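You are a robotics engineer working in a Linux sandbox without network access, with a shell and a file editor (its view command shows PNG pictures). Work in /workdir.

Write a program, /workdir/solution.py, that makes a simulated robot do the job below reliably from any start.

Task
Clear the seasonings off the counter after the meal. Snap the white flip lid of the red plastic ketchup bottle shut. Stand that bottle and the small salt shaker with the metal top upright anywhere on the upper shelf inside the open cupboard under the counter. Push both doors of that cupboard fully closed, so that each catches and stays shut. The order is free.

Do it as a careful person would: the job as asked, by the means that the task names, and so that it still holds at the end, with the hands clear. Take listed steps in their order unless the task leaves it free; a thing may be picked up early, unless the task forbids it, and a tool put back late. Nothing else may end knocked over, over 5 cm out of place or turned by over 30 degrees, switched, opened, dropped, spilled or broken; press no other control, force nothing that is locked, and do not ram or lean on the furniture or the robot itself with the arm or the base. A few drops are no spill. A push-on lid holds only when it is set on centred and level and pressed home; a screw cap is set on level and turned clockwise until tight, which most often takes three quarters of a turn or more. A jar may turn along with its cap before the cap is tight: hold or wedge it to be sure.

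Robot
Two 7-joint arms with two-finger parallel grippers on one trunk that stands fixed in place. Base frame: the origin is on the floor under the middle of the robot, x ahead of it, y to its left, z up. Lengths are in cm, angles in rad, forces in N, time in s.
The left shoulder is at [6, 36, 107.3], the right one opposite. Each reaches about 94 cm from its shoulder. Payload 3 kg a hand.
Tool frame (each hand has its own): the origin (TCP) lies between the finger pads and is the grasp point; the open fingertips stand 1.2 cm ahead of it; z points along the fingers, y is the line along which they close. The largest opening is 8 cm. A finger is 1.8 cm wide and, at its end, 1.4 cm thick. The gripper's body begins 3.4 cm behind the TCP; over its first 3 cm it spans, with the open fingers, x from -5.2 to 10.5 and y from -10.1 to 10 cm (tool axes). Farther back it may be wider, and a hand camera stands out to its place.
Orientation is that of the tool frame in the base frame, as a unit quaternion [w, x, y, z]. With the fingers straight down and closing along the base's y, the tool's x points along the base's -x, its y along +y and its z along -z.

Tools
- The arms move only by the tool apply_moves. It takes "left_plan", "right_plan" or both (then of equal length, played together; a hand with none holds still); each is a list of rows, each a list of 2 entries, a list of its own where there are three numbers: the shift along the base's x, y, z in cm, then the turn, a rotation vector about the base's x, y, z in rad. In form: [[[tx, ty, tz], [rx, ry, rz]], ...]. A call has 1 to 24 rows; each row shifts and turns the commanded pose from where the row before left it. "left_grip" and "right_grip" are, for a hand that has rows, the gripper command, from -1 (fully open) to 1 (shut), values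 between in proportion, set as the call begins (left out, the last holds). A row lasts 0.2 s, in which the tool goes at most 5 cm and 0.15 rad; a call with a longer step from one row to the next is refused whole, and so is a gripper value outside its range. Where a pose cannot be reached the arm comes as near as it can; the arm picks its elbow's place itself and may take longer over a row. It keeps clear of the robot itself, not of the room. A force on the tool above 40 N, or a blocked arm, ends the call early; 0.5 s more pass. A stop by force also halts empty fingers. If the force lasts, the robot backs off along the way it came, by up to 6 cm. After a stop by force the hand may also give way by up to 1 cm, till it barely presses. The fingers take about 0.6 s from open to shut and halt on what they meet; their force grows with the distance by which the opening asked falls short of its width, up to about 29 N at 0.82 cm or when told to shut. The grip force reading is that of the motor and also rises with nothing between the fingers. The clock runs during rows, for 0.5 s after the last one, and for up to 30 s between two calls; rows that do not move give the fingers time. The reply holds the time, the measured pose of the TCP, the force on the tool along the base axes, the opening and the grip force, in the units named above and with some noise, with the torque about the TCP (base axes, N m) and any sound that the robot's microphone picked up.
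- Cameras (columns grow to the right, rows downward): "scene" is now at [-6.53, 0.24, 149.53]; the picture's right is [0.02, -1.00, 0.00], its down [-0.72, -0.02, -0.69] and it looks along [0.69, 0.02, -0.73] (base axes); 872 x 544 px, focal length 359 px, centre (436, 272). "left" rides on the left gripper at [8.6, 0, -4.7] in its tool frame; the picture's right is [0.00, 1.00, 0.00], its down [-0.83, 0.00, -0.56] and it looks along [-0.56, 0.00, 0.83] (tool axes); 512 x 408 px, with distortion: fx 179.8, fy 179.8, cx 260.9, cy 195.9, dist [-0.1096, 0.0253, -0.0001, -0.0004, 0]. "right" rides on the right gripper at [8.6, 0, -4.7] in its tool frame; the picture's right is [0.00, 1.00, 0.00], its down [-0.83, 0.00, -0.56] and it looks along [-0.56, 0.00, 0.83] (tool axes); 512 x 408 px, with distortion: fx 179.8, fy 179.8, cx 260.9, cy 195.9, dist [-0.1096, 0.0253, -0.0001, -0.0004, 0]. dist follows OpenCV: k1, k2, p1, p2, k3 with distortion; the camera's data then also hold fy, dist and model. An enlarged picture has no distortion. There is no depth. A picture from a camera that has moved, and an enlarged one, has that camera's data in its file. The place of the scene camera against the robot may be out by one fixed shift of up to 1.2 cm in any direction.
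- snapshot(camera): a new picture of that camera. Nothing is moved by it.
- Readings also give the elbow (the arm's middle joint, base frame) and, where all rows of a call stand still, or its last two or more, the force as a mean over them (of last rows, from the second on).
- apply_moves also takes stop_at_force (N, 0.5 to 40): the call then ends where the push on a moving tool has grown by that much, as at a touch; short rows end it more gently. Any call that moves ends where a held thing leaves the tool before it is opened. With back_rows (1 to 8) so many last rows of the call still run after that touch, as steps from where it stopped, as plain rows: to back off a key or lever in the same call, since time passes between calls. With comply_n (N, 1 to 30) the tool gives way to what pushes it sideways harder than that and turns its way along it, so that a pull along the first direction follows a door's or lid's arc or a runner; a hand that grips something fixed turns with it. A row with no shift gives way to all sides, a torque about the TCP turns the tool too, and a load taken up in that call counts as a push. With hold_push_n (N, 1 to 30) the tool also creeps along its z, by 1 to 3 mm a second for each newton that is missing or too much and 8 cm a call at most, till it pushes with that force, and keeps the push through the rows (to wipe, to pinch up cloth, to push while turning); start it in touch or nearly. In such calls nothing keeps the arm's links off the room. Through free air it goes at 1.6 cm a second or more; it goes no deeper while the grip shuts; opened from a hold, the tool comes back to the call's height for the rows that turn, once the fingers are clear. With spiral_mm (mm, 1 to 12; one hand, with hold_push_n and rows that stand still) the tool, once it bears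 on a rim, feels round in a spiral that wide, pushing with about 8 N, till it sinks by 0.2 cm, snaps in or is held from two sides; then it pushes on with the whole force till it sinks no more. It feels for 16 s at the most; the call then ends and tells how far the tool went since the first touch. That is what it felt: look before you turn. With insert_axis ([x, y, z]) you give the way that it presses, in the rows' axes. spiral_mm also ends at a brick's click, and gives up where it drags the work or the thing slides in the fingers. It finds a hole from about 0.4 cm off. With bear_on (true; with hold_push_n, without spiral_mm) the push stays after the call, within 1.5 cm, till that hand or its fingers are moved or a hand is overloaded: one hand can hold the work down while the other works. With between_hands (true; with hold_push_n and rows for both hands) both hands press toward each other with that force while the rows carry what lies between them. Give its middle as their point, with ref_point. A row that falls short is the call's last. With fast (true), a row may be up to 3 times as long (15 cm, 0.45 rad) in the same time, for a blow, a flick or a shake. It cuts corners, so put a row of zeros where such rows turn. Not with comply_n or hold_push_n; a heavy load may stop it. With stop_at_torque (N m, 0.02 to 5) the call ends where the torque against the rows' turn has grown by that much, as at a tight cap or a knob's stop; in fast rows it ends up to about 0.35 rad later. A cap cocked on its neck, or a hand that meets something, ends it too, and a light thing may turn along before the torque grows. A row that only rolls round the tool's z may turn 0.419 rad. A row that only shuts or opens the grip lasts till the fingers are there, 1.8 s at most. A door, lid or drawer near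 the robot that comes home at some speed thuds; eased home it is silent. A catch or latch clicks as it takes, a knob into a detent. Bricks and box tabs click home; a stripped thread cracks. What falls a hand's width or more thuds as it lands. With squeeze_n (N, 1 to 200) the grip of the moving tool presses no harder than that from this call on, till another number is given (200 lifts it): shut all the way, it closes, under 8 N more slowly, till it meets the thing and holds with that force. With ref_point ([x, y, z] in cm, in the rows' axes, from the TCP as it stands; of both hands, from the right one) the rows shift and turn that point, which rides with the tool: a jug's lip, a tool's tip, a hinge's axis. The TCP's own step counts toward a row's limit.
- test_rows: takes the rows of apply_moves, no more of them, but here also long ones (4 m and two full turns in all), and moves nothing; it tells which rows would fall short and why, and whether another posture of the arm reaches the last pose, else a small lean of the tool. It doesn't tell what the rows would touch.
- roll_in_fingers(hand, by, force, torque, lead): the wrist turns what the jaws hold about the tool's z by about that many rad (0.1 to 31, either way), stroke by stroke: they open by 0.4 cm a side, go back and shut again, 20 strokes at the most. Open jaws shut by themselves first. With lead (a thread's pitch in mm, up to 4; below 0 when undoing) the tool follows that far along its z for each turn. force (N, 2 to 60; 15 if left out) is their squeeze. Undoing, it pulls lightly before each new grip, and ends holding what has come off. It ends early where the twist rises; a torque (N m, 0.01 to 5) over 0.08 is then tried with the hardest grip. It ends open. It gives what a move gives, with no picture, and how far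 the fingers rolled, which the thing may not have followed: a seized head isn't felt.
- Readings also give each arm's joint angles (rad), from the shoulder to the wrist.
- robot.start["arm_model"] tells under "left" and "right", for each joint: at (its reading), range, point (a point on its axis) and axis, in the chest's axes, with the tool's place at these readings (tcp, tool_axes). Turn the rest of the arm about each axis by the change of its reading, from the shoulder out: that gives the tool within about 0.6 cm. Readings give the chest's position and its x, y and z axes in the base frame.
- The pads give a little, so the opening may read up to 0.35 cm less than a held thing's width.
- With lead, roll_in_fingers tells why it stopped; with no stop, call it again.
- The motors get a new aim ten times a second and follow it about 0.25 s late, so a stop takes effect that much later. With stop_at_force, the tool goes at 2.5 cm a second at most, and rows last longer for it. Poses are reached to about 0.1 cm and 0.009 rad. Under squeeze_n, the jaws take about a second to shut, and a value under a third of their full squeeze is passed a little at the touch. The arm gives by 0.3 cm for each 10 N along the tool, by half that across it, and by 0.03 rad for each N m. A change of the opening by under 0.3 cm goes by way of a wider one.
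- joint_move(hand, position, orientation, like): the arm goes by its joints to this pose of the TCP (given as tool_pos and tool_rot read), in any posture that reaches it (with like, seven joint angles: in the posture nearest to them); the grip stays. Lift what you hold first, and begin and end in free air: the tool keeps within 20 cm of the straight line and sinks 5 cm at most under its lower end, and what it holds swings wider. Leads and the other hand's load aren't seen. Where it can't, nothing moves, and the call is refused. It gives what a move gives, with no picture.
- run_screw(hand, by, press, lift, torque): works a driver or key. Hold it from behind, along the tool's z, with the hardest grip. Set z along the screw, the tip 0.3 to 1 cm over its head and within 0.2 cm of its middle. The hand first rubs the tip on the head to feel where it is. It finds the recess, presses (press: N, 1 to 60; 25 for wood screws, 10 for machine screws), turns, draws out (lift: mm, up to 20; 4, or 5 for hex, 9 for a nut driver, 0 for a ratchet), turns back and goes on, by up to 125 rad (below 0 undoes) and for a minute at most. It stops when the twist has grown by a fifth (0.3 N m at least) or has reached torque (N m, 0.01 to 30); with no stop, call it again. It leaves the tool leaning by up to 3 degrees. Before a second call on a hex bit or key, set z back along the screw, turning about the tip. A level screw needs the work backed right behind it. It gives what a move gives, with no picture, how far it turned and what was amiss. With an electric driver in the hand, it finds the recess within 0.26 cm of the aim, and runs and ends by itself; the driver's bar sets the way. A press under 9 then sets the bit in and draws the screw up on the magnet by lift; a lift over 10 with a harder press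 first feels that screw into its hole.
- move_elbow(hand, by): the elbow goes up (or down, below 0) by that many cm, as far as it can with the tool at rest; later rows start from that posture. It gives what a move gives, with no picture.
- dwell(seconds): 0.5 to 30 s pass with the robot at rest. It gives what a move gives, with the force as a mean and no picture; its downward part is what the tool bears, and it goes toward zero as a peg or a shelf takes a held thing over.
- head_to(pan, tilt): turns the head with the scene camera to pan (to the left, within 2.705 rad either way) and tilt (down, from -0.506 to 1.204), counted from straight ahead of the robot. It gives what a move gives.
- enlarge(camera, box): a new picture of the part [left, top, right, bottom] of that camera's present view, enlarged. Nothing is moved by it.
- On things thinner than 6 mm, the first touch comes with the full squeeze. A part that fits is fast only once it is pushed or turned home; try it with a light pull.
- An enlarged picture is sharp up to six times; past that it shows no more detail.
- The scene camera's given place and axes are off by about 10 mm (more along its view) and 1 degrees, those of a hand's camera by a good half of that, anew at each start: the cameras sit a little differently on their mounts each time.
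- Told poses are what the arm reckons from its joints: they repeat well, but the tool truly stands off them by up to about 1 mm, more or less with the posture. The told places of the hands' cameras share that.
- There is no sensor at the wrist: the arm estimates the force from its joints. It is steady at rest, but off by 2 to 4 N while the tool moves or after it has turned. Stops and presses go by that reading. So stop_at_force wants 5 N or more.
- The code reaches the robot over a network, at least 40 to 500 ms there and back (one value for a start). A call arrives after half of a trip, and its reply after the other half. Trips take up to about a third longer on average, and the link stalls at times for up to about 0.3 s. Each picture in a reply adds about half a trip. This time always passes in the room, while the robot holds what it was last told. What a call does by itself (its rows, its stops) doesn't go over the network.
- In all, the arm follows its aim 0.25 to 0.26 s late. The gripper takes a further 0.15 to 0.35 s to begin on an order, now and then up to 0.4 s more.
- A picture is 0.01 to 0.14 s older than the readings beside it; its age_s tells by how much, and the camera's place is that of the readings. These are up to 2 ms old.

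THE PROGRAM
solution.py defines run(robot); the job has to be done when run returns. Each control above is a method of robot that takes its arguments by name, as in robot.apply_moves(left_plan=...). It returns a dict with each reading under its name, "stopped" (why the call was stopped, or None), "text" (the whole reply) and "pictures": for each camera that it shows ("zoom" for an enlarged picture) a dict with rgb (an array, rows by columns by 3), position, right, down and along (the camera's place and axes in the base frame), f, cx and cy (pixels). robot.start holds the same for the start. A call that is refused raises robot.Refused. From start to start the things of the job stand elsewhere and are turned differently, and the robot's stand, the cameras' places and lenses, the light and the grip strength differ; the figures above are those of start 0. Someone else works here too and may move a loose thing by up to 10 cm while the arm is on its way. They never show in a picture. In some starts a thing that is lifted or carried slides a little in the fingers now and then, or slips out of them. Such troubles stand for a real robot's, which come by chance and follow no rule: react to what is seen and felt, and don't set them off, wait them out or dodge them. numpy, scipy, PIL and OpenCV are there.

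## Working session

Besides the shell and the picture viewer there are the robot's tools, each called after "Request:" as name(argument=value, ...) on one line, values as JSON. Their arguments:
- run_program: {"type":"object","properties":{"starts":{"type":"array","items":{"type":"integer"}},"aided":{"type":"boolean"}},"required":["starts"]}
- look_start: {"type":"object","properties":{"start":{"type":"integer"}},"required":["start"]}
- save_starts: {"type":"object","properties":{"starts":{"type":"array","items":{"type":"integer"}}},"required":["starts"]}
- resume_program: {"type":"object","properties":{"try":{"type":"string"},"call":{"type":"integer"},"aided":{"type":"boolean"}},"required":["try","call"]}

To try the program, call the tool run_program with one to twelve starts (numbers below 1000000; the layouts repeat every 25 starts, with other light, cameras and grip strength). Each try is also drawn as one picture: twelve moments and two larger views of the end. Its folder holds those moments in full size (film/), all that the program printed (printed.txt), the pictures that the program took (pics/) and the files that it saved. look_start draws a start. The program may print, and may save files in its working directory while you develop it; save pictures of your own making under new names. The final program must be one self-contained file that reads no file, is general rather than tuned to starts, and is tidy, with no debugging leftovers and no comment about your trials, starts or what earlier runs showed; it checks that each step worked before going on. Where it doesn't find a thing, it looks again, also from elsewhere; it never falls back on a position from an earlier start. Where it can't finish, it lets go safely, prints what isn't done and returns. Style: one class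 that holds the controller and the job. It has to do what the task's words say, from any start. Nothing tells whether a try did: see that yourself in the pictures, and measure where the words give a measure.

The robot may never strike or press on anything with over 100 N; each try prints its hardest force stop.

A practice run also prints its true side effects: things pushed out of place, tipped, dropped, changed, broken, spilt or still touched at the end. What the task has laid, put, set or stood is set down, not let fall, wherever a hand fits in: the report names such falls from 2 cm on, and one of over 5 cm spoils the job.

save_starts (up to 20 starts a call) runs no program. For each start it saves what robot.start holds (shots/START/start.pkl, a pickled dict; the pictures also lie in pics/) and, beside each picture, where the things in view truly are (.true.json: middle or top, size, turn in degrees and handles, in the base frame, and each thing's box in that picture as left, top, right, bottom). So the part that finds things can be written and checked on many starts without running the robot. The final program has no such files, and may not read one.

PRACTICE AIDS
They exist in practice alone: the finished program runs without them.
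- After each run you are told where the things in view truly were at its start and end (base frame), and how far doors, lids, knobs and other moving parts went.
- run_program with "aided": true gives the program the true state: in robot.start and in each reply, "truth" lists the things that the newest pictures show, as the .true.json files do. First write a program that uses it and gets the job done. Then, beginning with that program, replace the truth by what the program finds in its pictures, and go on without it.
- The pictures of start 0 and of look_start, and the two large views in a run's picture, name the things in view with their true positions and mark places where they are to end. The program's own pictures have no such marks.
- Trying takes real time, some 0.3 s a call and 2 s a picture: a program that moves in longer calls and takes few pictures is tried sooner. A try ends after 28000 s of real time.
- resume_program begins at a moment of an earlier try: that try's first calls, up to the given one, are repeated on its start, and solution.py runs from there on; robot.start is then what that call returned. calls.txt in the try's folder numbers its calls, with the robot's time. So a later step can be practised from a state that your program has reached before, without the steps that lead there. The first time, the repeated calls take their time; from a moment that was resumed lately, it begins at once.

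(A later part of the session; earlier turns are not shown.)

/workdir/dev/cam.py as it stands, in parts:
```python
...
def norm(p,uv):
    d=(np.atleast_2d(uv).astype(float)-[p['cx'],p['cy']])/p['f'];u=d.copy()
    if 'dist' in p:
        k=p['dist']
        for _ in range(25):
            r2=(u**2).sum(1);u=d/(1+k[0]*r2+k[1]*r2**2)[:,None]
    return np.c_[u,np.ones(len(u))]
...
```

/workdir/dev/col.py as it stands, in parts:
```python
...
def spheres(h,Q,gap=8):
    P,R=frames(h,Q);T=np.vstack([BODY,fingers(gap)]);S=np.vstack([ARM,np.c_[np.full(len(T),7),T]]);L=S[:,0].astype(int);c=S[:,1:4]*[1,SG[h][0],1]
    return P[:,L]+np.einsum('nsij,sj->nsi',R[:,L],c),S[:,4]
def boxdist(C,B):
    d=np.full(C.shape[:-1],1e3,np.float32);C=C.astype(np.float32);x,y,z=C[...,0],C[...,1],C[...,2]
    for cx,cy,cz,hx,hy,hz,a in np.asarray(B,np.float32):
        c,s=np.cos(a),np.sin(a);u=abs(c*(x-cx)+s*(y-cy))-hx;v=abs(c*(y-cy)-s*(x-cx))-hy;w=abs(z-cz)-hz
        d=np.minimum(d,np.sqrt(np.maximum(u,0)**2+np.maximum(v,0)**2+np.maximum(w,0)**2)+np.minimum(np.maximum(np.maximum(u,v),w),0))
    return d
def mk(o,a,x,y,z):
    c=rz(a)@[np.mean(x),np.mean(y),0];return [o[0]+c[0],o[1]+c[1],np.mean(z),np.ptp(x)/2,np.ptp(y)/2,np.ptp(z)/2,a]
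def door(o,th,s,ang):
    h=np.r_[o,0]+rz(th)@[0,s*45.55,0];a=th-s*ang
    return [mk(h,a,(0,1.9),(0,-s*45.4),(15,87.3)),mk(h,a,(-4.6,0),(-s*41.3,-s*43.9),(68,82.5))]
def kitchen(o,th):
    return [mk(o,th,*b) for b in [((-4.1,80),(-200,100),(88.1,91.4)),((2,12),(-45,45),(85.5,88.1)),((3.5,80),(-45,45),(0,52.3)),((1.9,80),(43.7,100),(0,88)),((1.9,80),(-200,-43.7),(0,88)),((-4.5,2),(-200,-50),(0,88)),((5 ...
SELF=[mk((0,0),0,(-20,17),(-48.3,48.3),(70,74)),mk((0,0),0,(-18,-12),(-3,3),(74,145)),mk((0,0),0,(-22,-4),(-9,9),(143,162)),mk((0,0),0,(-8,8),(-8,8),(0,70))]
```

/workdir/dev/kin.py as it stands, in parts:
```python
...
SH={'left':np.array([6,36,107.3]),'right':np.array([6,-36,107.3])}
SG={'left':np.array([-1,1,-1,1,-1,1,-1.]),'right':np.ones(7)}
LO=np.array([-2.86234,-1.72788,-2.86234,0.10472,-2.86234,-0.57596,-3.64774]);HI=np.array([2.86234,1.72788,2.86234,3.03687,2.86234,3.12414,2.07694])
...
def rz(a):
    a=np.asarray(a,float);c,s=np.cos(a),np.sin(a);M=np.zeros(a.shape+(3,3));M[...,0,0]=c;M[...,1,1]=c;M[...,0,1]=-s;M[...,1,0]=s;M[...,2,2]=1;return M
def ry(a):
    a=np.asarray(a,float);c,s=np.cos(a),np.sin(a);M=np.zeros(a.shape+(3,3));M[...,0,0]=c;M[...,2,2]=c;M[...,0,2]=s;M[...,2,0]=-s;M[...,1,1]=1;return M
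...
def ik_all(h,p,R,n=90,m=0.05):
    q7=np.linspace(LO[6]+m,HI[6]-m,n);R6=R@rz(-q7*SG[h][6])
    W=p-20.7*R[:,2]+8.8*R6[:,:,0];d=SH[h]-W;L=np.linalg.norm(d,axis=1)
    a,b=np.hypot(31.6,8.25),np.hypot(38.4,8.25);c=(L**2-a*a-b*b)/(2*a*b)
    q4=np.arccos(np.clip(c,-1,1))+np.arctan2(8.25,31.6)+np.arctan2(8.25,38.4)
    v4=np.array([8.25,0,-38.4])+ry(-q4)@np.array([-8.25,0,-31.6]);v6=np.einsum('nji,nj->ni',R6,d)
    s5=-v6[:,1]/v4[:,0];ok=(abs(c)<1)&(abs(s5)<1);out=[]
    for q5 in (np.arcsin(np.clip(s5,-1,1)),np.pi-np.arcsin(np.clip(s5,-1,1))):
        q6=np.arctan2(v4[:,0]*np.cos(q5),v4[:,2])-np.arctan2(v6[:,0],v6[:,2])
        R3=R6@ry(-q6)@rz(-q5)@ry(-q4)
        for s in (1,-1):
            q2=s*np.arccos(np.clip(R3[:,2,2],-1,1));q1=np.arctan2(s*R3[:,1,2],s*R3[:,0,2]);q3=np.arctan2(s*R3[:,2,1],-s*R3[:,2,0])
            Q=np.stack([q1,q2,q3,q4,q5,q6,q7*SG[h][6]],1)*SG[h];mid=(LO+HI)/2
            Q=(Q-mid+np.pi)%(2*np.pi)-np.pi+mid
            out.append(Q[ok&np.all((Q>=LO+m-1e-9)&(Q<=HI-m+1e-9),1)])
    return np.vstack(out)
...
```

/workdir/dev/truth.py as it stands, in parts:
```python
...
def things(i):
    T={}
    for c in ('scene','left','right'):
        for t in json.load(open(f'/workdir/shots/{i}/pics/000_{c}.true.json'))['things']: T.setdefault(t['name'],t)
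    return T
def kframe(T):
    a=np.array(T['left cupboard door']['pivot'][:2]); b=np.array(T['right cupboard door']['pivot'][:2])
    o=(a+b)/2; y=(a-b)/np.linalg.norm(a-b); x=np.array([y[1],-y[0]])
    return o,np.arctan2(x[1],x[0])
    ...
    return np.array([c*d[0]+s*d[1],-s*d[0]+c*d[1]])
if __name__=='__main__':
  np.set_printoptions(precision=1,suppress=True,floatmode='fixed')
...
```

View /workdir/dev/o.png

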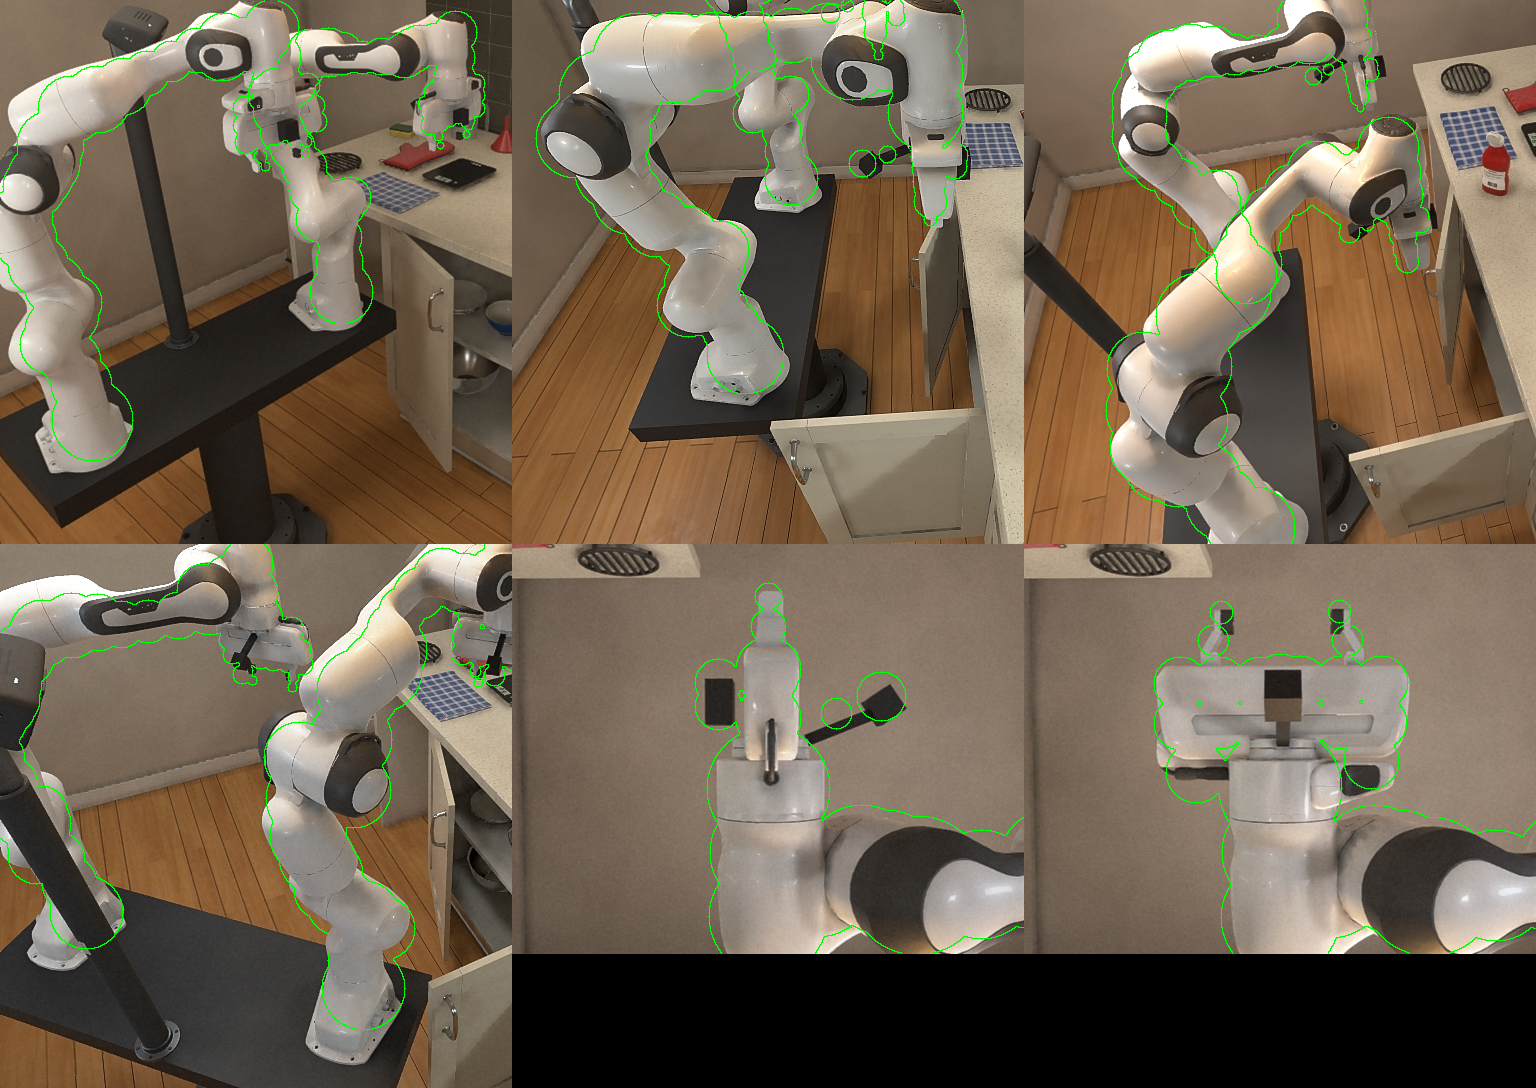

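```bash
cd /workdir; cat > dev/t6.py <<'E'
import pickle,sys,itertools,time; sys.path.insert(0,'dev')
from col import *
from truth import *
np.set_printoptions(precision=1,suppress=True,linewidth=200)
def ikb(h,p,R,n=40,m=0.1):
    q7=np.tile(np.linspace(LO[6]+m,HI[6]-m,n),len(p));idx=np.repeat(np.arange(len(p)),n);R=R[idx];p=p[idx];R6=R@rz(-q7*SG[h][6])
    d=SH[h]-(p-20.7*R[:,:,2]+8.8*R6[:,:,0]);L=np.linalg.norm(d,axis=1)
    a,b=np.hypot(31.6,8.25),np.hypot(38.4,8.25);c=(L**2-a*a-b*b)/(2*a*b)
    k=abs(c)<.985;q7,idx,R6,d,c=q7[k],idx[k],R6[k],d[k],c[k]
    q4=np.arccos(c)+np.arctan2(8.25,31.6)+np.arctan2(8.25,38.4)
    v4=np.array([8.25,0,-38.4])+ry(-q4)@np.array([-8.25,0,-31.6]);v6=np.einsum('nji,nj->ni',R6,d)
    s5=-v6[:,1]/v4[:,0];ok=(abs(s5)<1);out=[];I=[]
    for q5 in (np.arcsin(np.clip(s5,-1,1)),np.pi-np.arcsin(np.clip(s5,-1,1))):
        q6=np.arctan2(v4[:,0]*np.cos(q5),v4[:,2])-np.arctan2(v6[:,0],v6[:,2])
        R3=R6@ry(-q6)@rz(-q5)@ry(-q4)
        for s in (1,):
            q2=s*np.arccos(np.clip(R3[:,2,2],-1,1));q1=np.arctan2(s*R3[:,1,2],s*R3[:,0,2]);q3=np.arctan2(s*R3[:,2,1],-s*R3[:,2,0])
            Q=np.stack([q1,q2,q3,q4,q5,q6,q7*SG[h][6]],1)*SG[h];mid=(LO+HI)/2
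            Q=(Q-mid+np.pi)%(2*np.pi)-np.pi+mid;g=ok&np.all((Q>=LO+m-1e-9)&(Q<=HI-m+1e-9),1)
            out.append(Q[g]);I.append(idx[g])
    return np.vstack(out),np.concatenate(I)
def tool(az,pitch,flip): return rz(az)@ry(np.pi/2+pitch)@rz(flip*np.pi)   # flip 0: camera under
if __name__=='__main__':
  for i in (0,1,4,11,17,19,2,8,20,24,7,9,16,12):
    T=things(i);o,th=kframe(T);o3=np.r_[o,0]
    for ang in (20,0,55):
      B=kitchen(o,th)+door(o,th,1,ang)+door(o,th,-1,90)+[mk(o,th,*b) for b in[((13,21),(-41,-33),(52,62)),((9.5,24),(-1.5,13),(52,59.5)),((8,28),(18,39),(52,57))]]
      line=f'{i:2d} door {ang:2d} '
      for h in SH:
        for name,z,rad in(('B',52.3+18.3,4),('S',52.3+7,2)):
            G=np.array(list(itertools.product([8.5 if name=='B' else 7.5],[-28,-24,-20,-16,-12,-8]+([-4,15] if name=='S' else []),np.radians(range(-60,61,10)),np.radians([5,15,25,35,45,55]),[0,1])))
            p=o3+np.c_[G[:,:2],np.full(len(G),z+1)]@rz(th).T;R=tool(G[:,2]+th,G[:,3],G[:,4])
            Q,I=ikb(h,p,R)
            if not len(Q): line+=f' | {h[0]}{name} none'+' '*28;continue
            C,r=spheres(h,Q,6);d=(boxdist(C[:,5:-4],B+SELF[:1])-r[5:-4]).min(1);s=''
            for f in (0,1):
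                m=G[I,4]==f
                if not m.any() or d[m].max()<0: s+=' '*16;continue
                k=np.argmax(np.where(m,d,-9));g=G[I[k]];s+=f' {d[k]:4.1f}({g[1]:3.0f},{np.degrees(g[2]):3.0f},{np.degrees(g[3]):2.0f})'
            line+=f' | {h[0]}{name}'+s
      print(line)
E
time python3 dev/t6.py
```

```text
 0 door 20  | lB  4.9( -8,  0,25)  2.3(-16, 10, 5) | lS  6.9(-12, 10,45)  6.9(-12, 10,45) | rB  4.9(-28,  0,25)  2.3(-28,-40, 5) | rS  7.0(-24,  0,45)  6.9(-24,  0,45)
 0 door  0  | lB  4.6(-20,  0, 5)  2.3(-16, 10, 5) | lS  3.6(-12, 20,45)  3.6(-12, 20,45) | rB  4.9(-28,  0,25)  2.3(-28,-40, 5) | rS  7.0(-24,  0,45)  6.9(-24,  0,45)
 0 door 55  | lB  4.9( -8,  0,25)  2.3(-16, 10, 5) | lS  6.9(-12, 10,45)  6.9(-12, 10,45) | rB  4.9(-28,  0,25)  2.3(-28,-40, 5) | rS  7.0(-24,  0,45)  6.9(-24,  0,45)
 1 door 20  | lB  4.0( -8,-10, 5)  2.3(-16,-10, 5) | lS  6.2( -8, 10,45)  6.3( -8, 10,35) | rB  4.9(-12,  0,25)  2.3( -8,-50, 5) | rS  3.2( -4,  0,55)  3.2( -4,  0,55)
 1 door  0  | lB  1.9(-16, 10,25)  2.3(-16,  0, 5) | lS  3.0(-12, 20,55)  3.0(-12, 20,55) | rB  4.5(-16,-10, 5)  2.3(-28,-40, 5) | rS                                
 1 door 55  | lB  4.0( -8,-10, 5)  2.3(-16,-10, 5) | lS  6.2( -8, 10,45)  6.3( -8, 10,35) | rB  4.9(-12,  0,25)  2.3( -8,-50, 5) | rS  3.2( -4,  0,55)  3.2( -4,  0,55)
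 4 door 20  | lB  3.9( -8,-30,25)  2.3(-16,-10, 5) | lS  5.6( -4, 10,45)  6.2( -8, 10,35) | rB none                             | rS none                            
 4 door  0  | lB  1.9(-12, 10,25)  1.9(-12,  0, 5) | lS  0.2(-12,  0,45)  0.7(-12,  0,35) | rB none                             | rS none                            
 4 door 55  | lB  3.9( -8,-30,25)  2.3(-16,-10, 5) | lS  6.2( -8, 10,45)  6.3( -8, 10,35) | rB none                             | rS none                            
11 door 20  | lB  3.1( -8,-20, 5)  2.3(-12,-20, 5) | lS  5.5( 15,-10,45)  5.5( 15,-10,45) | rB none                             | rS none                            
11 door  0  | lB  1.0(-12,  0,25)  1.4(-12,  0,15) | lS                                 | rB none                             | rS none                            
11 door 55  | lB  3.1( -8,-20, 5)  2.3(-12,-20, 5) | lS  5.6( -4, 10,45)  5.7( -4, 10,35) | rB none                             | rS none                            
17 door 20  | lB  4.4( -8,-20,25)  2.3(-20,-10, 5) | lS  6.5( -8, 20,45)  6.9(-16,  0,45) | rB  4.5( -8,-20, 5)  2.3(-12,-30, 5) | rS none                            
17 door  0  | lB  2.7(-20,-40,25)  2.3(-20,-10, 5) | lS  5.4(-16, 10,45)  6.3(-16, 10,35) | rB  2.0(-12, 10, 5)  1.9(-12, 10, 5) | rS none                            
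17 door 55  | lB  4.4( -8,-20,25)  2.3(-20,-10, 5) | lS  6.5( -8, 20,45)  6.9(-16,  0,45) | rB  4.5( -8,-20, 5)  2.3(-12,-30, 5) | rS none                            
19 door 20  | lB  0.7( -8,-60,25)  2.3( -8,-30, 5) | lS  4.3( 15,  0,25)  4.1( 15, 10,45) | rB  4.8( -8,-10, 5)  2.3(-20,-60, 5) | rS  5.5( 15,-10,45)  5.5( 15,-10,45)
19 door  0  | lB                                 | lS                                 | rB  4.1(-16,-10, 5)  2.3(-20,-20, 5) | rS                                
19 door 55  | lB  0.7( -8,-60,25)  2.3( -8,-30, 5) | lS  5.5( 15,-10,45)  5.5( 15,-10,45) | rB  4.8( -8,-10, 5)  2.3(-20,-60, 5) | rS  5.5( 15,-10,45)  5.5( 15,-10,45)
 2 door 20  | lB  3.1( -8,-20, 5)  2.3( -8,-20, 5) | lS  5.5( 15,-10,45)  5.5( 15,-10,45) | rB  4.5(-12,-20, 5)  2.3(-20,-60, 5) | rS  6.1(-28,-30,45)  6.1(-28,-30,45)
 2 door  0  | lB                                 | lS                                 | rB  4.0(-20, 10, 5)  2.3(-28,-60, 5) | rS  6.1(-28,-30,45)  6.1(-28,-30,45)
 2 door 55  | lB  3.1( -8,-20, 5)  2.3( -8,-20, 5) | lS  5.5( 15,-10,45)  5.5( 15,-10,45) | rB  4.5(-12,-20, 5)  2.3(-20,-60, 5) | rS  6.1(-28,-30,45)  6.1(-28,-30,45)
 8 door 20  | lB none                             | lS none                             | rB  4.6(-24,  0, 5)  2.3(-16,-60, 5) | rS  7.0(-24,  0,45)  7.0(-24,  0,45)
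 8 door  0  | lB none                             | lS none                             | rB  4.6(-24,  0, 5)  2.3(-28,-60, 5) | rS  7.0(-24,  0,45)  7.0(-24,  0,45)
 8 door 55  | lB none                             | lS none                             | rB  4.6(-24,  0, 5)  2.3(-16,-60, 5) | rS  7.0(-24,  0,45)  7.0(-24,  0,45)
20 door 20  | lB none                             | lS none                             | rB  4.8(-28,-10, 5)  2.3( -8,-60, 5) | rS  7.0(-24,  0,45)  7.0(-24,  0,45)
20 door  0  | lB none                             | lS none                             | rB  4.8(-28,-10, 5)  2.3(-28,-60, 5) | rS  7.0(-24,  0,45)  7.0(-24,  0,45)
20 door 55  | lB none                             | lS none                             | rB  4.8(-28,-10, 5)  2.3( -8,-60, 5) | rS  7.0(-24,  0,45)  7.0(-24,  0,45)
24 door 20  | lB none                             | lS none                             | rB  4.9( -8,  0,25)  2.3(-28,-40, 5) | rS  7.0(-24,  0,45)  7.0(-24,  0,45)
24 door  0  | lB none                             | lS none                             | rB  4.6(-16,-10,25)  2.3(-28,-40, 5) | rS  7.0(-24,  0,45)  7.0(-24,  0,45)
24 door 55  | lB none                             | lS none                             | rB  4.9( -8,  0,25)  2.3(-28,-40, 5) | rS  7.0(-24,  0,45)  7.0(-24,  0,45)
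 7 door 20  | lB none                             | lS none                             | rB  4.8( -8,-10, 5)  2.3(-28,-60, 5) | rS  6.6(-28,-20,45)  6.6(-28,-20,45)
 7 door  0  | lB none                             | lS none                             | rB  4.5(-24,-20, 5)  2.3(-28,-60, 5) | rS  6.6(-28,-20,45)  6.6(-28,-20,45)
 7 door 55  | lB none                             | lS none                             | rB  4.8( -8,-10, 5)  2.3(-28,-60, 5) | rS  6.6(-28,-20,45)  6.6(-28,-20,45)
 9 door 20  | lB  4.9(-20,  0,25)  2.3(-28, 10, 5) | lS  7.0(-20,  0,45)  7.0(-20,  0,45) | rB none                             | rS none                            
 9 door  0  | lB  4.9(-20,  0,25)  2.3(-28, 10, 5) | lS  7.0(-20,  0,45)  7.0(-20,  0,45) | rB none                             | rS none                            
 9 door 55  | lB  4.9(-20,  0,25)  2.3(-28, 10, 5) | lS  7.0(-20,  0,45)  7.0(-20,  0,45) | rB none                             | rS none                            
16 door 20  | lB  4.9( -8,  0,25)  2.3(-28,  0, 5) | lS  7.0(-24,  0,45)  7.0(-24,  0,45) | rB none                             | rS none                            
16 door  0  | lB  4.9(-16,  0,25)  2.3(-28,  0, 5) | lS  7.0(-24,  0,45)  7.0(-24,  0,45) | rB none                             | rS none                            
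16 door 55  | lB  4.9( -8,  0,25)  2.3(-28,  0, 5) | lS  7.0(-24,  0,45)  7.0(-24,  0,45) | rB none                             | rS none                            
12 door 20  | lB  4.9(-28,  0,25)  2.3(-28, 20, 5) | lS  7.0(-24,  0,45)  7.0(-24,  0,45) | rB  4.6(-24,  0, 5)  2.3(-28,-10, 5) | rS  6.5(-28,-20,45)  6.3(-28,-20,45)
12 door  0  | lB  4.9(-28,  0,25)  2.3(-28, 20, 5) | lS  7.0(-24,  0,45)  7.0(-24,  0,45) | rB  4.6(-24,  0, 5)  2.3(-28,-10, 5) | rS  6.5(-28,-20,45)  6.3(-28,-20,45)
12 door 55  | lB  4.9(-28,  0,25)  2.3(-28, 20, 5) | lS  7.0(-24,  0,45)  7.0(-24,  0,45) | rB  4.6(-24,  0, 5)  2.3(-28,-10, 5) | rS  6.5(-28,-20,45)  6.3(-28,-20,45)
real	0m7.987s
user	0m7.806s
sys	0m0.342s
```

```bash
cd /workdir; sed -i 's/door(o,th,1,ang)+door(o,th,-1,90)/door(o,th,1,np.radians(ang))+door(o,th,-1,np.pi\/2)/; s/for i in (0,1,4,11,17,19,2,8,20,24,7,9,16,12)/for i in (0,1,4,11,17,19,2,20,7,9,16)/' dev/t6.py; time python3 dev/t6.py
```

```text
 0 door 20  | lB  4.6(-20,  0, 5)  2.3(-16, 10, 5) | lS  5.2( -8, 30,45)  5.0( -8, 30,45) | rB  4.9(-28,  0,25)  2.3(-28,-40, 5) | rS  6.9(-24,-10,45)  6.9(-24,-10,45)
 0 door  0  | lB  4.6(-20,  0, 5)  2.3(-16, 10, 5) | lS  3.6(-12, 20,45)  3.6(-12, 20,45) | rB  4.9(-28,  0,25)  2.3(-28,-40, 5) | rS  6.9(-24,-10,45)  6.9(-24,-10,45)
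 0 door 55  | lB  4.9( -8,  0,25)  2.3(-16, 10, 5) | lS  6.9(-12, 10,45)  6.9(-12, 10,45) | rB  4.9(-28,  0,25)  2.3(-28,-40, 5) | rS  6.9(-24,-10,45)  6.9(-24,-10,45)
 1 door 20  | lB  0.7(-12, 10,35)  0.7(-12, 20,25) | lS  0.2( -4,-40,55)  0.0( -8,-50,55) | rB  4.8(-16,-10, 5)  2.3(-28,-40, 5) | rS  1.9( -4, 10,15)                
 1 door  0  | lB  1.9(-16, 10,25)  2.3(-16,  0, 5) | lS  3.0(-12, 20,55)  3.0(-12, 20,55) | rB  4.5(-16,-10, 5)  2.3(-28,-40, 5) | rS                                
 1 door 55  | lB  4.0( -8,-10, 5)  2.3(-16,-10, 5) | lS  5.6( -4, 10,45)  6.1( -8, 10,35) | rB  4.9(-12,  0,25)  2.3( -8,-50, 5) | rS  3.2( -4,  0,55)  3.2( -4,  0,55)
 4 door 20  | lB  0.7(-12, 10,35)  0.5(-12, 10,35) | lS                                 | rB none                             | rS none                            
 4 door  0  | lB  1.9(-12, 10,25)  1.9(-12,  0, 5) | lS  0.2(-12,  0,45)  0.7(-12,  0,35) | rB none                             | rS none                            
 4 door 55  | lB  3.9( -8,-30,25)  2.3(-16,-10, 5) | lS  5.5( -4, 10,45)  6.0( -4, 20,35) | rB none                             | rS none                            
11 door 20  | lB                                 | lS                                 | rB none                             | rS none                            
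11 door  0  | lB  1.0(-12,  0,25)  1.4(-12,  0,15) | lS                                 | rB none                             | rS none                            
11 door 55  | lB  3.1( -8,-20, 5)  2.3(-12,-20, 5) | lS  5.4( -4, 10,45)  5.3( -4,  0,35) | rB none                             | rS none                            
17 door 20  | lB  2.3(-16, 20,25)  1.9( -8, 30, 5) | lS  1.5( -4, 30,55)  1.2( -4, 30,55) | rB  4.3( -8,  0, 5)  2.3(-12,-10, 5) | rS none                            
17 door  0  | lB  2.7(-20,-40,25)  2.3(-20,-10, 5) | lS  5.4(-16, 10,45)  6.3(-16, 10,35) | rB  2.0(-12, 10, 5)  1.9(-12, 10, 5) | rS none                            
17 door 55  | lB  4.4( -8,-20,25)  2.3(-20,-10, 5) | lS  6.2( -8, 10,45)  6.2( -8, 20,35) | rB  4.5( -8,-20, 5)  2.3(-12,-30, 5) | rS none                            
19 door 20  | lB                                 | lS                                 | rB  4.5(-16,-20, 5)  2.3(-20,-60, 5) | rS  2.9( -8,  0,25)  3.4( -8,  0,25)
19 door  0  | lB                                 | lS                                 | rB  4.1(-16,-10, 5)  2.3(-20,-20, 5) | rS                                
19 door 55  | lB  0.7( -8,-60,25)  2.3( -8,-30, 5) | lS  2.9( 15,-30,55)  3.0( 15, 20,35) | rB  4.8( -8,-10, 5)  2.3(-20,-60, 5) | rS  5.5( 15,-10,45)  5.5( 15,-10,45)
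 2 door 20  | lB                                 | lS                                 | rB  4.2( -8,  0, 5)  2.3(-28,-60, 5) | rS  6.1(-28,-30,45)  6.1(-28,-30,45)
 2 door  0  | lB                                 | lS                                 | rB  4.0(-20,-20, 5)  2.3(-28,-60, 5) | rS  6.1(-28,-30,45)  6.1(-28,-30,45)
 2 door 55  | lB  3.1( -8,-20, 5)  2.3( -8,-20, 5) | lS  3.9( 15,  0,25)  3.9( 15,  0,25) | rB  4.5(-12,-20, 5)  2.3(-20,-60, 5) | rS  6.1(-28,-30,45)  6.1(-28,-30,45)
20 door 20  | lB none                             | lS none                             | rB  4.8(-24,-10, 5)  2.3(-28,-60, 5) | rS  6.9(-20, 10,45)  6.9(-20, 10,45)
20 door  0  | lB none                             | lS none                             | rB  4.8(-24,-10, 5)  2.3(-28,-60, 5) | rS  6.9(-20, 10,45)  6.9(-20, 10,45)
20 door 55  | lB none                             | lS none                             | rB  4.8(-24,-10, 5)  2.3( -8,-60, 5) | rS  6.9(-20, 10,45)  6.9(-20, 10,45)
 7 door 20  | lB none                             | lS none                             | rB  4.8(-12,-10, 5)  2.3(-28,-60, 5) | rS  6.6(-28,-20,45)  6.6(-28,-20,45)
 7 door  0  | lB none                             | lS none                             | rB  4.5(-24,-20, 5)  2.3(-28,-60, 5) | rS  6.6(-28,-20,45)  6.6(-28,-20,45)
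 7 door 55  | lB none                             | lS none                             | rB  4.8( -8,-10, 5)  2.3(-28,-60, 5) | rS  6.6(-28,-20,45)  6.6(-28,-20,45)
 9 door 20  | lB  4.9(-20,  0,25)  2.3(-28, 10, 5) | lS  7.0(-20,  0,45)  7.0(-20,  0,45) | rB none                             | rS none                            
 9 door  0  | lB  4.9(-20,  0,25)  2.3(-28, 10, 5) | lS  7.0(-20,  0,45)  7.0(-20,  0,45) | rB none                             | rS none                            
 9 door 55  | lB  4.9(-20,  0,25)  2.3(-28, 10, 5) | lS  7.0(-20,  0,45)  7.0(-20,  0,45) | rB none                             | rS none                            
16 door 20  | lB  4.9(-16,  0,25)  2.3(-28,  0, 5) | lS  7.0(-24,  0,45)  7.0(-24,  0,45) | rB none                             | rS none                            
16 door  0  | lB  4.9(-16,  0,25)  2.3(-28,  0, 5) | lS  7.0(-24,  0,45)  7.0(-24,  0,45) | rB none                             | rS none                            
16 door 55  | lB  4.9( -8,  0,25)  2.3(-28,  0, 5) | lS  7.0(-24,  0,45)  7.0(-24,  0,45) | rB none                             | rS none                            
real	0m6.056s
user	0m5.978s
sys	0m0.243s
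```

```bash
cd /workdir; mkdir -p src; cat > src/10_arm.py <<'E'
# ------------------------------------------------------------------ the robot
HANDS = ("left", "right")
SHOULDER = {"left": np.array([6.0, 36.0, 107.3]), "right": np.array([6.0, -36.0, 107.3])}
MIRROR = {"left": np.array([-1.0, 1, -1, 1, -1, 1, -1]), "right": np.ones(7)}
LOW = np.array([-2.862, -1.727, -2.862, 0.105, -2.862, -0.575, -3.647])
HIGH = np.array([2.862, 1.727, 2.862, 3.036, 2.862, 3.124, 2.076])
LINKS = np.array([[0, 0, 0], [0, 0, 0], [0, 0, 31.6], [8.25, 0, 0], [-8.25, 0, 38.4], [0, 0, 0],
                  [-8.8, 0, 10.7], [0, 0, 10.0]])
STRAIGHT = math.atan2(8.25, 31.6) + math.atan2(8.25, 38.4)      # elbow angle of the stretched arm
LIMIT_GAP, ELBOW_GAP = 0.08, 0.16                               # kept from the stops and from STRAIGHT
CAMERA_AT = np.array([8.6, 0.0, -4.7])
CAMERA_AXES = np.array([[0, 1, 0], [-0.828, 0, -0.5607], [-0.5607, 0, 0.828]]).T
UP = np.array([0.0, 0.0, 1.0])

# Balls that cover the right arm (the left is its mirror image): link, x, y, z, radius.
ARM_BALLS = np.array([
    (0, 0, -3, 0, 6.6), (0, 0, -7.5, 0, 5.8), (0, 0, -1, -9, 6.2), (0, 0, 0, -16, 6.5), (0, 0, 0, -26, 9),
    (1, 0, 3, 0, 6.6), (1, 0, 7.5, 0, 5.8), (1, 0, 3, 7, 6.2), (1, 0, 0.5, 13, 6), (1, 0, 0, 19, 6),
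    (2, 1, 0.5, -8, 6), (2, 4.5, 2.5, -3.5, 6), (2, 8.25, 3, 0, 5.9), (2, 8.25, 6, 0, 5.4),
    (3, 0, -3, 0, 5.9), (3, 0, -6, 0, 5.4), (3, -4.5, -2.5, 4.5, 6), (3, -8.25, 0, 10, 6),
    (4, 0, 0, -23.5, 5.9), (4, 0, 2, -19, 5.2), (4, 0, 5.5, -15, 4.2), (4, 0, 7.7, -10.5, 3.8),
    (4, 0, 8.3, -5.5, 4.2), (4, 0, 8, 0, 5.1), (4, 0, 3.5, 0, 5.1),
    (5, 0, -0.5, 0, 5.1), (5, -4.4, 0, -1, 5), (5, -8.8, 0, -3.8, 4.9), (5, -8.8, 0, 1.5, 4.8),
    (6, 0, 0, -3.9, 5)])
TRUNK_END, FOREARM, WRIST = 10, 18, 23                          # where these parts begin in ARM_BALLS
# Balls that cover the gripper's body and camera, in the tool frame: x, y, z, radius.
HAND_BALLS = np.array([(0, y, z, 2.2) for y in (-8.1, -4.9, -1.6, 1.6, 4.9, 8.1) for z in (-5.4, -8.6)]
                      + [(-4, 0, -5.4, 1.9), (-4, 0, -7.3, 1.9), (9.1, 0, -6.5, 2), (5.5, 0, -7.9, 1.3),
                         (0, 7.2, -12.3, 2.5), (0, -7.2, -12.3, 2.5)])


def finger_balls(gap):
    return np.array([(0, side * (gap / 2 + y), z, r) for side in (-1, 1)
                     for y, z, r in ((0.7, 0.25, 1.0), (1.4, -2.0, 1.25))])


def turn(angle, i, j):
    """Rotation matrices that turn axis i toward axis j."""
    angle = np.asarray(angle, float)
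    m = np.zeros(angle.shape + (3, 3))
    m[..., 3 - i - j, 3 - i - j] = 1
    m[..., i, i] = m[..., j, j] = np.cos(angle)
    m[..., j, i] = np.sin(angle)
    m[..., i, j] = -m[..., j, i]
    return m


def rot_y(angle):
    return turn(angle, 2, 0)


def rot_z(angle):
    return turn(angle, 0, 1)


def unit(v):
    return v / np.linalg.norm(v, axis=-1, keepdims=True)


def wrap(angle):
    return (angle + np.pi) % (2 * np.pi) - np.pi


def heading(angle):
    return np.stack([np.cos(angle), np.sin(angle), np.zeros_like(angle)], -1)


def bearing(v):
    return np.arctan2(v[..., 1], v[..., 0])


def grid(*axes):
    """All combinations of the given values, one flat array for each."""
    return [a.ravel() for a in np.meshgrid(*axes, indexing="ij")]


def tool_axes(azimuth, pitch, roll):
    """Fingers toward azimuth and down by pitch; roll 0 has the camera below, pi above."""
    return rot_z(azimuth) @ rot_y(np.pi / 2 + pitch) @ rot_z(roll)


def link_frames(hand, q):
    """Origins and axes of the seven links and the tool, for rows of joint angles."""
    q = np.atleast_2d(q) * MIRROR[hand]
    origin, axes = np.tile(SHOULDER[hand], (len(q), 1)), np.tile(np.eye(3), (len(q), 1, 1))
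    origins, frames = [], []
    for j, link in enumerate(LINKS):
        origin = origin + axes @ link
        if j < 7:
            axes = axes @ (rot_y(q[:, j]) if j % 2 else rot_z(q[:, j]))
        origins.append(origin)
        frames.append(axes)
    return np.stack(origins, 1), np.stack(frames, 1)


def tool_poses(hand, q):
    origins, frames = link_frames(hand, q)
    return origins[:, 7], frames[:, 7]


def within_limits(q):
    inside = np.all((q >= LOW + LIMIT_GAP) & (q <= HIGH - LIMIT_GAP), -1)
    return inside & (q[..., 3] >= STRAIGHT + ELBOW_GAP)


def postures(hand, pos, axes, samples=32):
    """Joint angles that reach the tool poses, and the index of the pose that each one reaches."""
    pose = np.repeat(np.arange(len(pos)), samples)
    q7 = np.tile(np.linspace(LOW[6] + 0.15, HIGH[6] - 0.15, samples), len(pos)) * MIRROR[hand][6]
    link6 = axes[pose] @ rot_z(-q7)
    back = SHOULDER[hand] - (pos[pose] - 20.7 * link6[:, :, 2] + 8.8 * link6[:, :, 0])
    upper, lower = np.linalg.norm(LINKS[2] + LINKS[3]), np.linalg.norm(LINKS[4])
    bend = ((back ** 2).sum(1) - upper ** 2 - lower ** 2) / (2 * upper * lower)
    near = np.abs(bend) < 1
    pose, q7, link6, back = pose[near], q7[near], link6[near], back[near]
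    q4 = np.arccos(bend[near]) + STRAIGHT
    in4 = -LINKS[4] - rot_y(-q4) @ (LINKS[2] + LINKS[3])
    in6 = np.einsum("nji,nj->ni", link6, back)
    sine = -in6[:, 1] / in4[:, 0]
    first = np.arcsin(np.clip(sine, -1, 1))
    middle, found, reached = (LOW + HIGH) / 2, [], []
    for q5 in (first, np.pi - first):
        q6 = np.arctan2(in4[:, 0] * np.cos(q5), in4[:, 2]) - np.arctan2(in6[:, 0], in6[:, 2])
        link3 = link6 @ rot_y(-q6) @ rot_z(-q5) @ rot_y(-q4)
        for s in (1, -1):
            q1 = np.arctan2(s * link3[:, 1, 2], s * link3[:, 0, 2])
            q2 = s * np.arccos(np.clip(link3[:, 2, 2], -1, 1))
            q3 = np.arctan2(s * link3[:, 2, 1], -s * link3[:, 2, 0])
            q = wrap(np.stack([q1, q2, q3, q4, q5, q6, q7], 1) * MIRROR[hand] - middle) + middle
            good = (np.abs(sine) < 1) & within_limits(q) & (np.abs(q[:, 2]) < 2.2)
            found.append(q[good])
            reached.append(pose[good])
    return np.vstack(found), np.concatenate(reached)


def jacobian(hand, origins, frames):
    axis = np.stack([frames[:, j, :, 1 if j % 2 else 2] for j in range(7)], 1) * MIRROR[hand][:, None]
    return np.concatenate([np.cross(axis, origins[:, 7:] - origins[:, :7]), axis], 2).transpose(0, 2, 1)


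def converge(hand, q, pos, axes):
    """The joint angles nearest to the rows of q that reach the poses, and which of them do."""
    weight = np.array([1, 1, 1, 30, 30, 30.0])
    for _ in range(6):
        origins, frames = link_frames(hand, q)
        twist = Rotation.from_matrix(axes @ frames[:, 7].transpose(0, 2, 1)).as_rotvec()
        error = np.hstack([pos - origins[:, 7], twist]) * weight
        if np.abs(error).max() < 0.01:
            break
        jac = jacobian(hand, origins, frames) * weight[:, None]
        step = jac.transpose(0, 2, 1) @ np.linalg.solve(jac @ jac.transpose(0, 2, 1) + 0.05 * np.eye(6),
                                                        error[..., None])
        q = q + np.clip(step[..., 0], -0.25, 0.25)
    return q, (np.abs(error).max(1) < 0.1) & within_limits(q)


def upright(hand, q, up):
    """The posture near q in which the tool-frame direction up points upward."""
    for _ in range(8):
        origins, frames = link_frames(hand, q)
        now = frames[0, 7] @ up
        if now[2] > 0.9999:
            break
        jac = np.cross(jacobian(hand, origins, frames)[0, 3:].T, now).T
        q = q + np.clip(jac.T @ np.linalg.solve(jac @ jac.T + 1e-3 * np.eye(3), UP - now), -0.4, 0.4)
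    return q


def arm_balls(hand, q, tool_balls):
    """Centres (postures by balls by 3) and radii of the balls of the arm and of those on its tool."""
    origins, frames = link_frames(hand, q)
    link = ARM_BALLS[:, 0].astype(int)
    local = ARM_BALLS[:, 1:4] * [1, MIRROR[hand][0], 1]
    arm = origins[:, link] + np.einsum("nbij,bj->nbi", frames[:, link], local)
    tool = origins[:, 7:] + tool_balls[:, :3] @ frames[:, 7].transpose(0, 2, 1)
    return np.concatenate([arm, tool], 1).astype(np.float32), np.r_[ARM_BALLS[:, 4], tool_balls[:, 3]]


def block(frame, xs, ys, zs, pad=0.0):
    """An obstacle (centre, half sizes, yaw, padding) from its spans in a frame (x, y, yaw)."""
    centre = rot_z(frame[2]) @ [np.mean(xs), np.mean(ys), np.mean(zs)] + [frame[0], frame[1], 0]
    return [*centre, np.ptp(xs) / 2, np.ptp(ys) / 2, np.ptp(zs) / 2, frame[2], pad]


OWN_BLOCKS = [block((0, 0, 0), *spans) for spans in (
    ((-20, 17), (-48.3, 48.3), (70, 74)), ((-8, 8), (-8, 8), (0, 70)),
    ((-18, -12), (-3, 3), (74, 145)), ((-22, -3), (-9, 9), (142, 162)))]


def distance_to(blocks, centres, radii):
    """The least distance, FAR at most, between the blocks and each row of balls."""
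    least = np.full(len(centres), FAR, np.float32)
    if not len(centres) or not len(blocks):
        return least
    blocks, radii = np.asarray(blocks, np.float32), np.asarray(radii, np.float32)

    def gaps(b, points):
        x, y = points[..., 0] - b[..., 0], points[..., 1] - b[..., 1]
        cos, sin = np.cos(b[..., 6]), np.sin(b[..., 6])
        u, v = np.abs(cos * x + sin * y) - b[..., 3], np.abs(cos * y - sin * x) - b[..., 4]
        w = np.abs(points[..., 2] - b[..., 2]) - b[..., 5]
        outside = np.sqrt(np.maximum(u, 0) ** 2 + np.maximum(v, 0) ** 2 + np.maximum(w, 0) ** 2)
        return outside + np.minimum(np.maximum(np.maximum(u, v), w), 0) - b[..., 7]

    for start in range(0, len(centres), 256):
        part = centres[start:start + 256]
        middle = (part.max(0) + part.min(0)) / 2
        spread = np.linalg.norm(part - middle, axis=2).max(0) + radii
        near, ball = np.nonzero(gaps(blocks[:, None], middle) - spread < FAR)
        if len(near):
            least[start:start + 256] = np.minimum((gaps(blocks[near], part[:, ball]) - radii[ball]).min(1), FAR)
    return least


def self_distance(centres, radii):
    """The least distance of the wrist and tool from the same arm's lower links and forearm."""
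    def between(a, b):
        apart = np.linalg.norm(centres[:, a, None] - centres[:, None, b], axis=3)
        return (apart - radii[a, None] - radii[None, b]).min((1, 2))

    tool = slice(len(ARM_BALLS), None)
    return np.minimum(between(slice(WRIST, None), slice(0, TRUNK_END)), between(tool, slice(FOREARM, WRIST)) + 2)


def clearance(hand, q, blocks, tool_balls):
    """How far the arm stays from the blocks and from itself in each posture."""
    q = np.atleast_2d(q)
    result = np.zeros(len(q))
    for start in range(0, len(q), 1024):
        centres, radii = arm_balls(hand, q[start:start + 1024], tool_balls)
        result[start:start + 1024] = np.minimum(distance_to(blocks, centres[:, 5:], radii[5:]),
                                                self_distance(centres, radii))
    return result


def tool_clearance(pos, axes, blocks, tool_balls):
    """How far the balls on the tool stay from the blocks in each pose."""
    centres = pos[:, None] + tool_balls[:, :3] @ axes.transpose(0, 2, 1)
    return distance_to(blocks, centres.astype(np.float32), tool_balls[:, 3])


def find_route(hand, start, goal, blocks, tool_balls, rng, up=None, margin=3.5, effort=700):
    """Postures from start to goal between which the joints may run straight (RRT-Connect), or None.

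    With up, that tool-frame direction is kept pointing upward."""
    ends = np.array([start, goal])
    at_ends = clearance(hand, ends, blocks, tool_balls) - 0.2

    def passable(a, b):
        q = np.linspace(a, b, int(np.abs(b - a) @ SWING / 2.5) + 2)
        away = np.linalg.norm(q[:, None] - ends, axis=2)
        needed = np.minimum(margin, (at_ends + 6 * np.maximum(away - 0.15, 0)).min(1))
        if up is not None:
            lean = np.arccos(np.clip(tool_poses(hand, q)[1][:, 2] @ up, -1, 1))
            if lean.max() > 0.12 + lean[[0, -1]].max():
                return False
        return bool(np.all(clearance(hand, q, blocks, tool_balls) >= needed))

    def grow(tree, target):
        nodes, parents = tree
        i = int(np.argmin(((np.array(nodes) - target) ** 2).sum(1)))
        for _ in range(12):
            left = np.linalg.norm(target - nodes[i])
            q = target if left < 0.4 else nodes[i] + (target - nodes[i]) * 0.4 / left
            if up is not None and left >= 0.4:
                q = upright(hand, q, up)
            if np.linalg.norm(target - q) > left - 0.05 and q is not target:
                break
            if not (q is target or within_limits(q)) or not passable(nodes[i], q):
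                break
            nodes.append(q)
            parents.append(i)
            i = len(nodes) - 1
            if q is target:
                return i, True
        return i, False

    def trace(tree, i):
        return [] if i < 0 else trace(tree, tree[1][i]) + [tree[0][i]]

    if passable(start, goal):
        return [start, goal]
    trees = ([start], [-1]), ([goal], [-1])
    for n in range(effort):
        mine, other = trees[n % 2], trees[1 - n % 2]
        centre = mine[0][rng.integers(len(mine[0]))] if n % 4 < 2 else start + rng.random() * (goal - start)
        target = np.clip(centre + rng.normal(0, 0.25 + 0.6 * rng.random(), 7), LOW + 0.15, HIGH - 0.15)
        i, _ = grow(mine, target if up is None else np.clip(upright(hand, target, up), LOW + 0.15, HIGH - 0.15))
        j, joined = grow(other, mine[0][i])
        if joined:
            route = trace(mine, i) + trace(other, j)[-2::-1]
            route = route[::-1] if n % 2 else route
            break
    else:
        return None
    for _ in range(40):                                         # cut corners
        i, j = np.sort(rng.integers(len(route) - 1, size=2))
        a, b = (route[k] + rng.random() * (route[k + 1] - route[k]) for k in (i, j))
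        if i < j and passable(a, b):
            route = route[:i + 1] + [a, b] + route[j + 1:]
    kept = [0]
    while kept[-1] < len(route) - 1:
        i = kept[-1]
        kept.append(next(j for j in range(len(route) - 1, i, -1) if j == i + 1 or passable(route[i], route[j])))
    return [route[i] for i in kept]


FAR = 8.0                                                       # distances beyond this are all the same
SWING = np.array([75, 75, 45, 55, 25, 28, 11.0])                # cm that the hand may go per rad of each joint
E
cat > src/00_head.py <<'E'
import math

import cv2
import numpy as np
from scipy import ndimage
from scipy.optimize import least_squares
from scipy.spatial.transform import Rotation

E
cat > dev/exp.py <<'E'
import sys,pickle,time
exec(open('/workdir/src/00_head.py').read()+open('/workdir/src/10_arm.py').read())
sys.path.insert(0,'/workdir/dev')
from truth import kframe,things
np.set_printoptions(precision=2,suppress=True,linewidth=200)
def quat(R): return np.roll(Rotation.from_matrix(R).as_quat(),1).tolist()
class X:
    def __init__(s,robot,start):
        s.r=robot;s.now=robot.start;s.T=things(start%25);o,th=kframe(s.T);s.K=(o[0],o[1],th);s.doors={1:np.radians(20),-1:np.pi/2};s.rng=np.random.default_rng(0);s.gap=8;s.out=[]
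        s.b=np.r_[s.T['tomato ketchup bottle']['centre'][:2],91.4];s.by=np.radians(s.T['tomato ketchup bottle']['yaw']);s.s=np.r_[s.T['salt shaker']['centre'][:2],91.4]
    def W(s,p): return np.array(p)@rot_z(s.K[2]).T+[s.K[0],s.K[1],0]
    def q(s,h): return np.array(s.now[h+'_joint angles'])
    def blocks(s,h,skip=()):
        B=[block(s.K,*b) for b in [((-4.1,80),(-200,100),(88.1,91.4)),((2,12),(-45,45),(85.5,88.1)),((3.5,80),(-45,45),(0,52.3)),((1.9,80),(43.7,100),(0,88)),((1.9,80),(-200,-43.7),(0,88)),((-4.5,2),(-200,-50),(0,88)),((55,80),(-200,100),(91,200))]]+OWN_BLOCKS
        for d,a in s.doors.items():
            if d in skip: continue
            f=(*s.W([0,d*45.55,0])[:2],s.K[2]-d*a);B+=[block(f,(0,1.9),(0,-d*45.4),(15,87.3)),block(f,(-4.6,0),(-d*41.3,-d*43.9),(68,82.5))]
        if 'b' not in skip: B+=[block((*s.b[:2],s.by),(-4,4),(-2.5,2.5),s.b[2]+np.array([0,15])),block((*s.b[:2],s.by),(-2,2),(-2,3.5),s.b[2]+np.array([15,24]))]
        if 's' not in skip: B+=[block((*s.s[:2],0),(0,0),(0,0),s.s[2]+np.array([0,7]),2.1)]
        o='left' if h=='right' else 'right';c,r=arm_balls(o,s.q(o),HAND_BALLS)
        return B+[[*a,0,0,0,0,b+2] for a,b in zip(c[0],r)]
    def balls(s): return np.vstack([HAND_BALLS,finger_balls(s.gap)])
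    def say(s,n,h):
        r=s.now;print(n,'t',r['clock'],r['stopped'],'p',r[h+'_tool_pos'],'F',r[h+'_force'],'gap',r[h+'_finger_gap'],r[h+'_finger_force'],'q',s.q(h),[l for l in r['text'].split('\n') if 'sound' in l or 'click' in l or 'hear' in l],[(t['name'][-9:],t.get('now',t['centre']),t.get('tilt','')) for t in r.get('truth',[]) if 'shelf' not in t['name']] if isinstance(r.get('truth'),list) else '')
    def jm(s,h,q):
        p,R=tool_poses(h,q);s.now=s.r.joint_move(hand=h,position=p[0].tolist(),orientation=quat(R[0]),like=q.tolist())
        if s.now['stopped']: s.say('STOP',h)
    def go(s,h,p,R,skip=(),up=None,key=None):
        B=s.blocks(h,skip);Q,_=postures(h,p[None],R[None],120)
        c=clearance(h,Q,B,s.balls());k=np.argmin(-np.minimum(c,4)+.5*np.linalg.norm(Q-s.q(h),axis=1) if key is None else key(Q,c));t=time.time()
        route=find_route(h,s.q(h),Q[k],B,s.balls(),s.rng,up);print('route',c[k],len(route),time.time()-t)
        for a,b in zip(route,route[1:]):
            n=int(np.abs(b-a).max()/1.0)+1
            for q in np.linspace(a,b,n+1)[1:]: s.jm(h,q)
    def mv(s,h,d,n=1,rot=(0,0,0),**k):
        s.now=s.r.apply_moves(**{h+'_plan':[[(np.array(d)/n).tolist(),(np.array(rot)/n).tolist()]]*n},**k)
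    def rows(s,h,P,**k):
        s.now=s.r.apply_moves(**{h+'_plan':[[d.tolist(),[0,0,0]] for d in np.diff(P,axis=0)]},**k)
    def grip(s,h,g,**k):
        s.mv(h,[0,0,0],**{h+'_grip':g},**k);s.gap=s.now[h+'_finger_gap']
    def pos(s,h): return np.array(s.now[h+'_tool_pos'])
    def shot(s,name,cam,box=None):
        r=s.r.snapshot(camera=cam) if box is None else s.r.enlarge(camera=cam,box=box)
        p=dict(list(r['pictures'].values())[0]);p['state']={k:v for k,v in s.now.items() if k!='pictures'};s.out.append((name,p));pickle.dump(s.out,open('survey.pkl','wb'))
        if 'truth' in r: print('   truth',name,[(t['name'][-9:],t.get('now',t['centre']),t.get('tilt',''),t.get('yaw','')) for t in r['truth'] if 'ketch' in t['name'] or 'door' in t['name'] or 'salt' in t['name']])
    def zoom(s,name,p,size=40):
        c=s.r.start['pictures']['scene'];d=p-c['position'];z=d@c['along'];u=c['cx']+c['f']*(d@c['right'])/z;v=c['cy']+c['f']*(d@c['down'])/z;w=c['f']*size/z/2
        s.shot(name,'scene',[int(max(u-w,0)),int(max(v-w*.62,0)),int(min(u+w,872)),int(min(v+w*.62,544))])
E
cat > solution.py <<'E'
exec(open('/workdir/dev/exp.py').read())
def run(robot):
    x=X(robot,23);h='right'
    x.grip(h,1);x.say('shut',h)
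    b=x.b;back=heading(np.array(x.by+np.pi/2));az=bearing(b-SHOULDER[h]);R=tool_axes(az,np.radians(40),0.)
    piv=b+back*2+[0,0,19.7];tip=R[:,2]*0.3
    x.go(h,b+back*6.5+[0,0,27]-tip,R);x.say('above',h)
    x.mv(h,[0,0,-3.7],2);x.say('down',h);x.zoom('l0',piv,30)
    for k,(d,z) in enumerate([(4.5,23.3),(3,23.2),(1.5,23.0),(0,22.6),(-.7,22.4)]):
        x.mv(h,b+back*d+[0,0,z]-tip-x.pos(h),2);x.say('push',h);x.zoom(f'l{k+1}',piv,30)
    x.mv(h,[0,0,-2],10,stop_at_force=15);x.say('press',h);print(x.now['text']);x.zoom('l6',piv,30)
    x.mv(h,[0,0,4],2);x.say('up',h);x.zoom('l7',piv,30)
    x.grip(h,-1)
    R=tool_axes(az,np.radians(25),0.);g=b+[0,0,18.6]
    x.go(h,g-8*R[:,2],R);x.say('pre',h);x.shot('pre',h)
    x.mv(h,g-x.pos(h),4);x.say('at',h)
    x.grip(h,1);x.say('grip',h);x.zoom('g',piv,30)
    x.mv(h,[0,0,4],4);x.say('lift',h);x.now=robot.dwell(seconds=1);x.say('dwell',h);x.shot('held',h);x.zoom('lift',piv,40)
    x.mv(h,[-20,-10,0],8);x.say('carry',h);x.zoom('carry',x.pos(h),40)
    x.mv(h,[0,0,-5],20,stop_at_force=6);x.say('set',h);x.now=robot.dwell(seconds=1);x.say('dwell',h)
    x.grip(h,-1);x.mv(h,-8*R[:,2],4);x.say('back',h);x.shot('after',h)
E
```

```text
(no output)
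```

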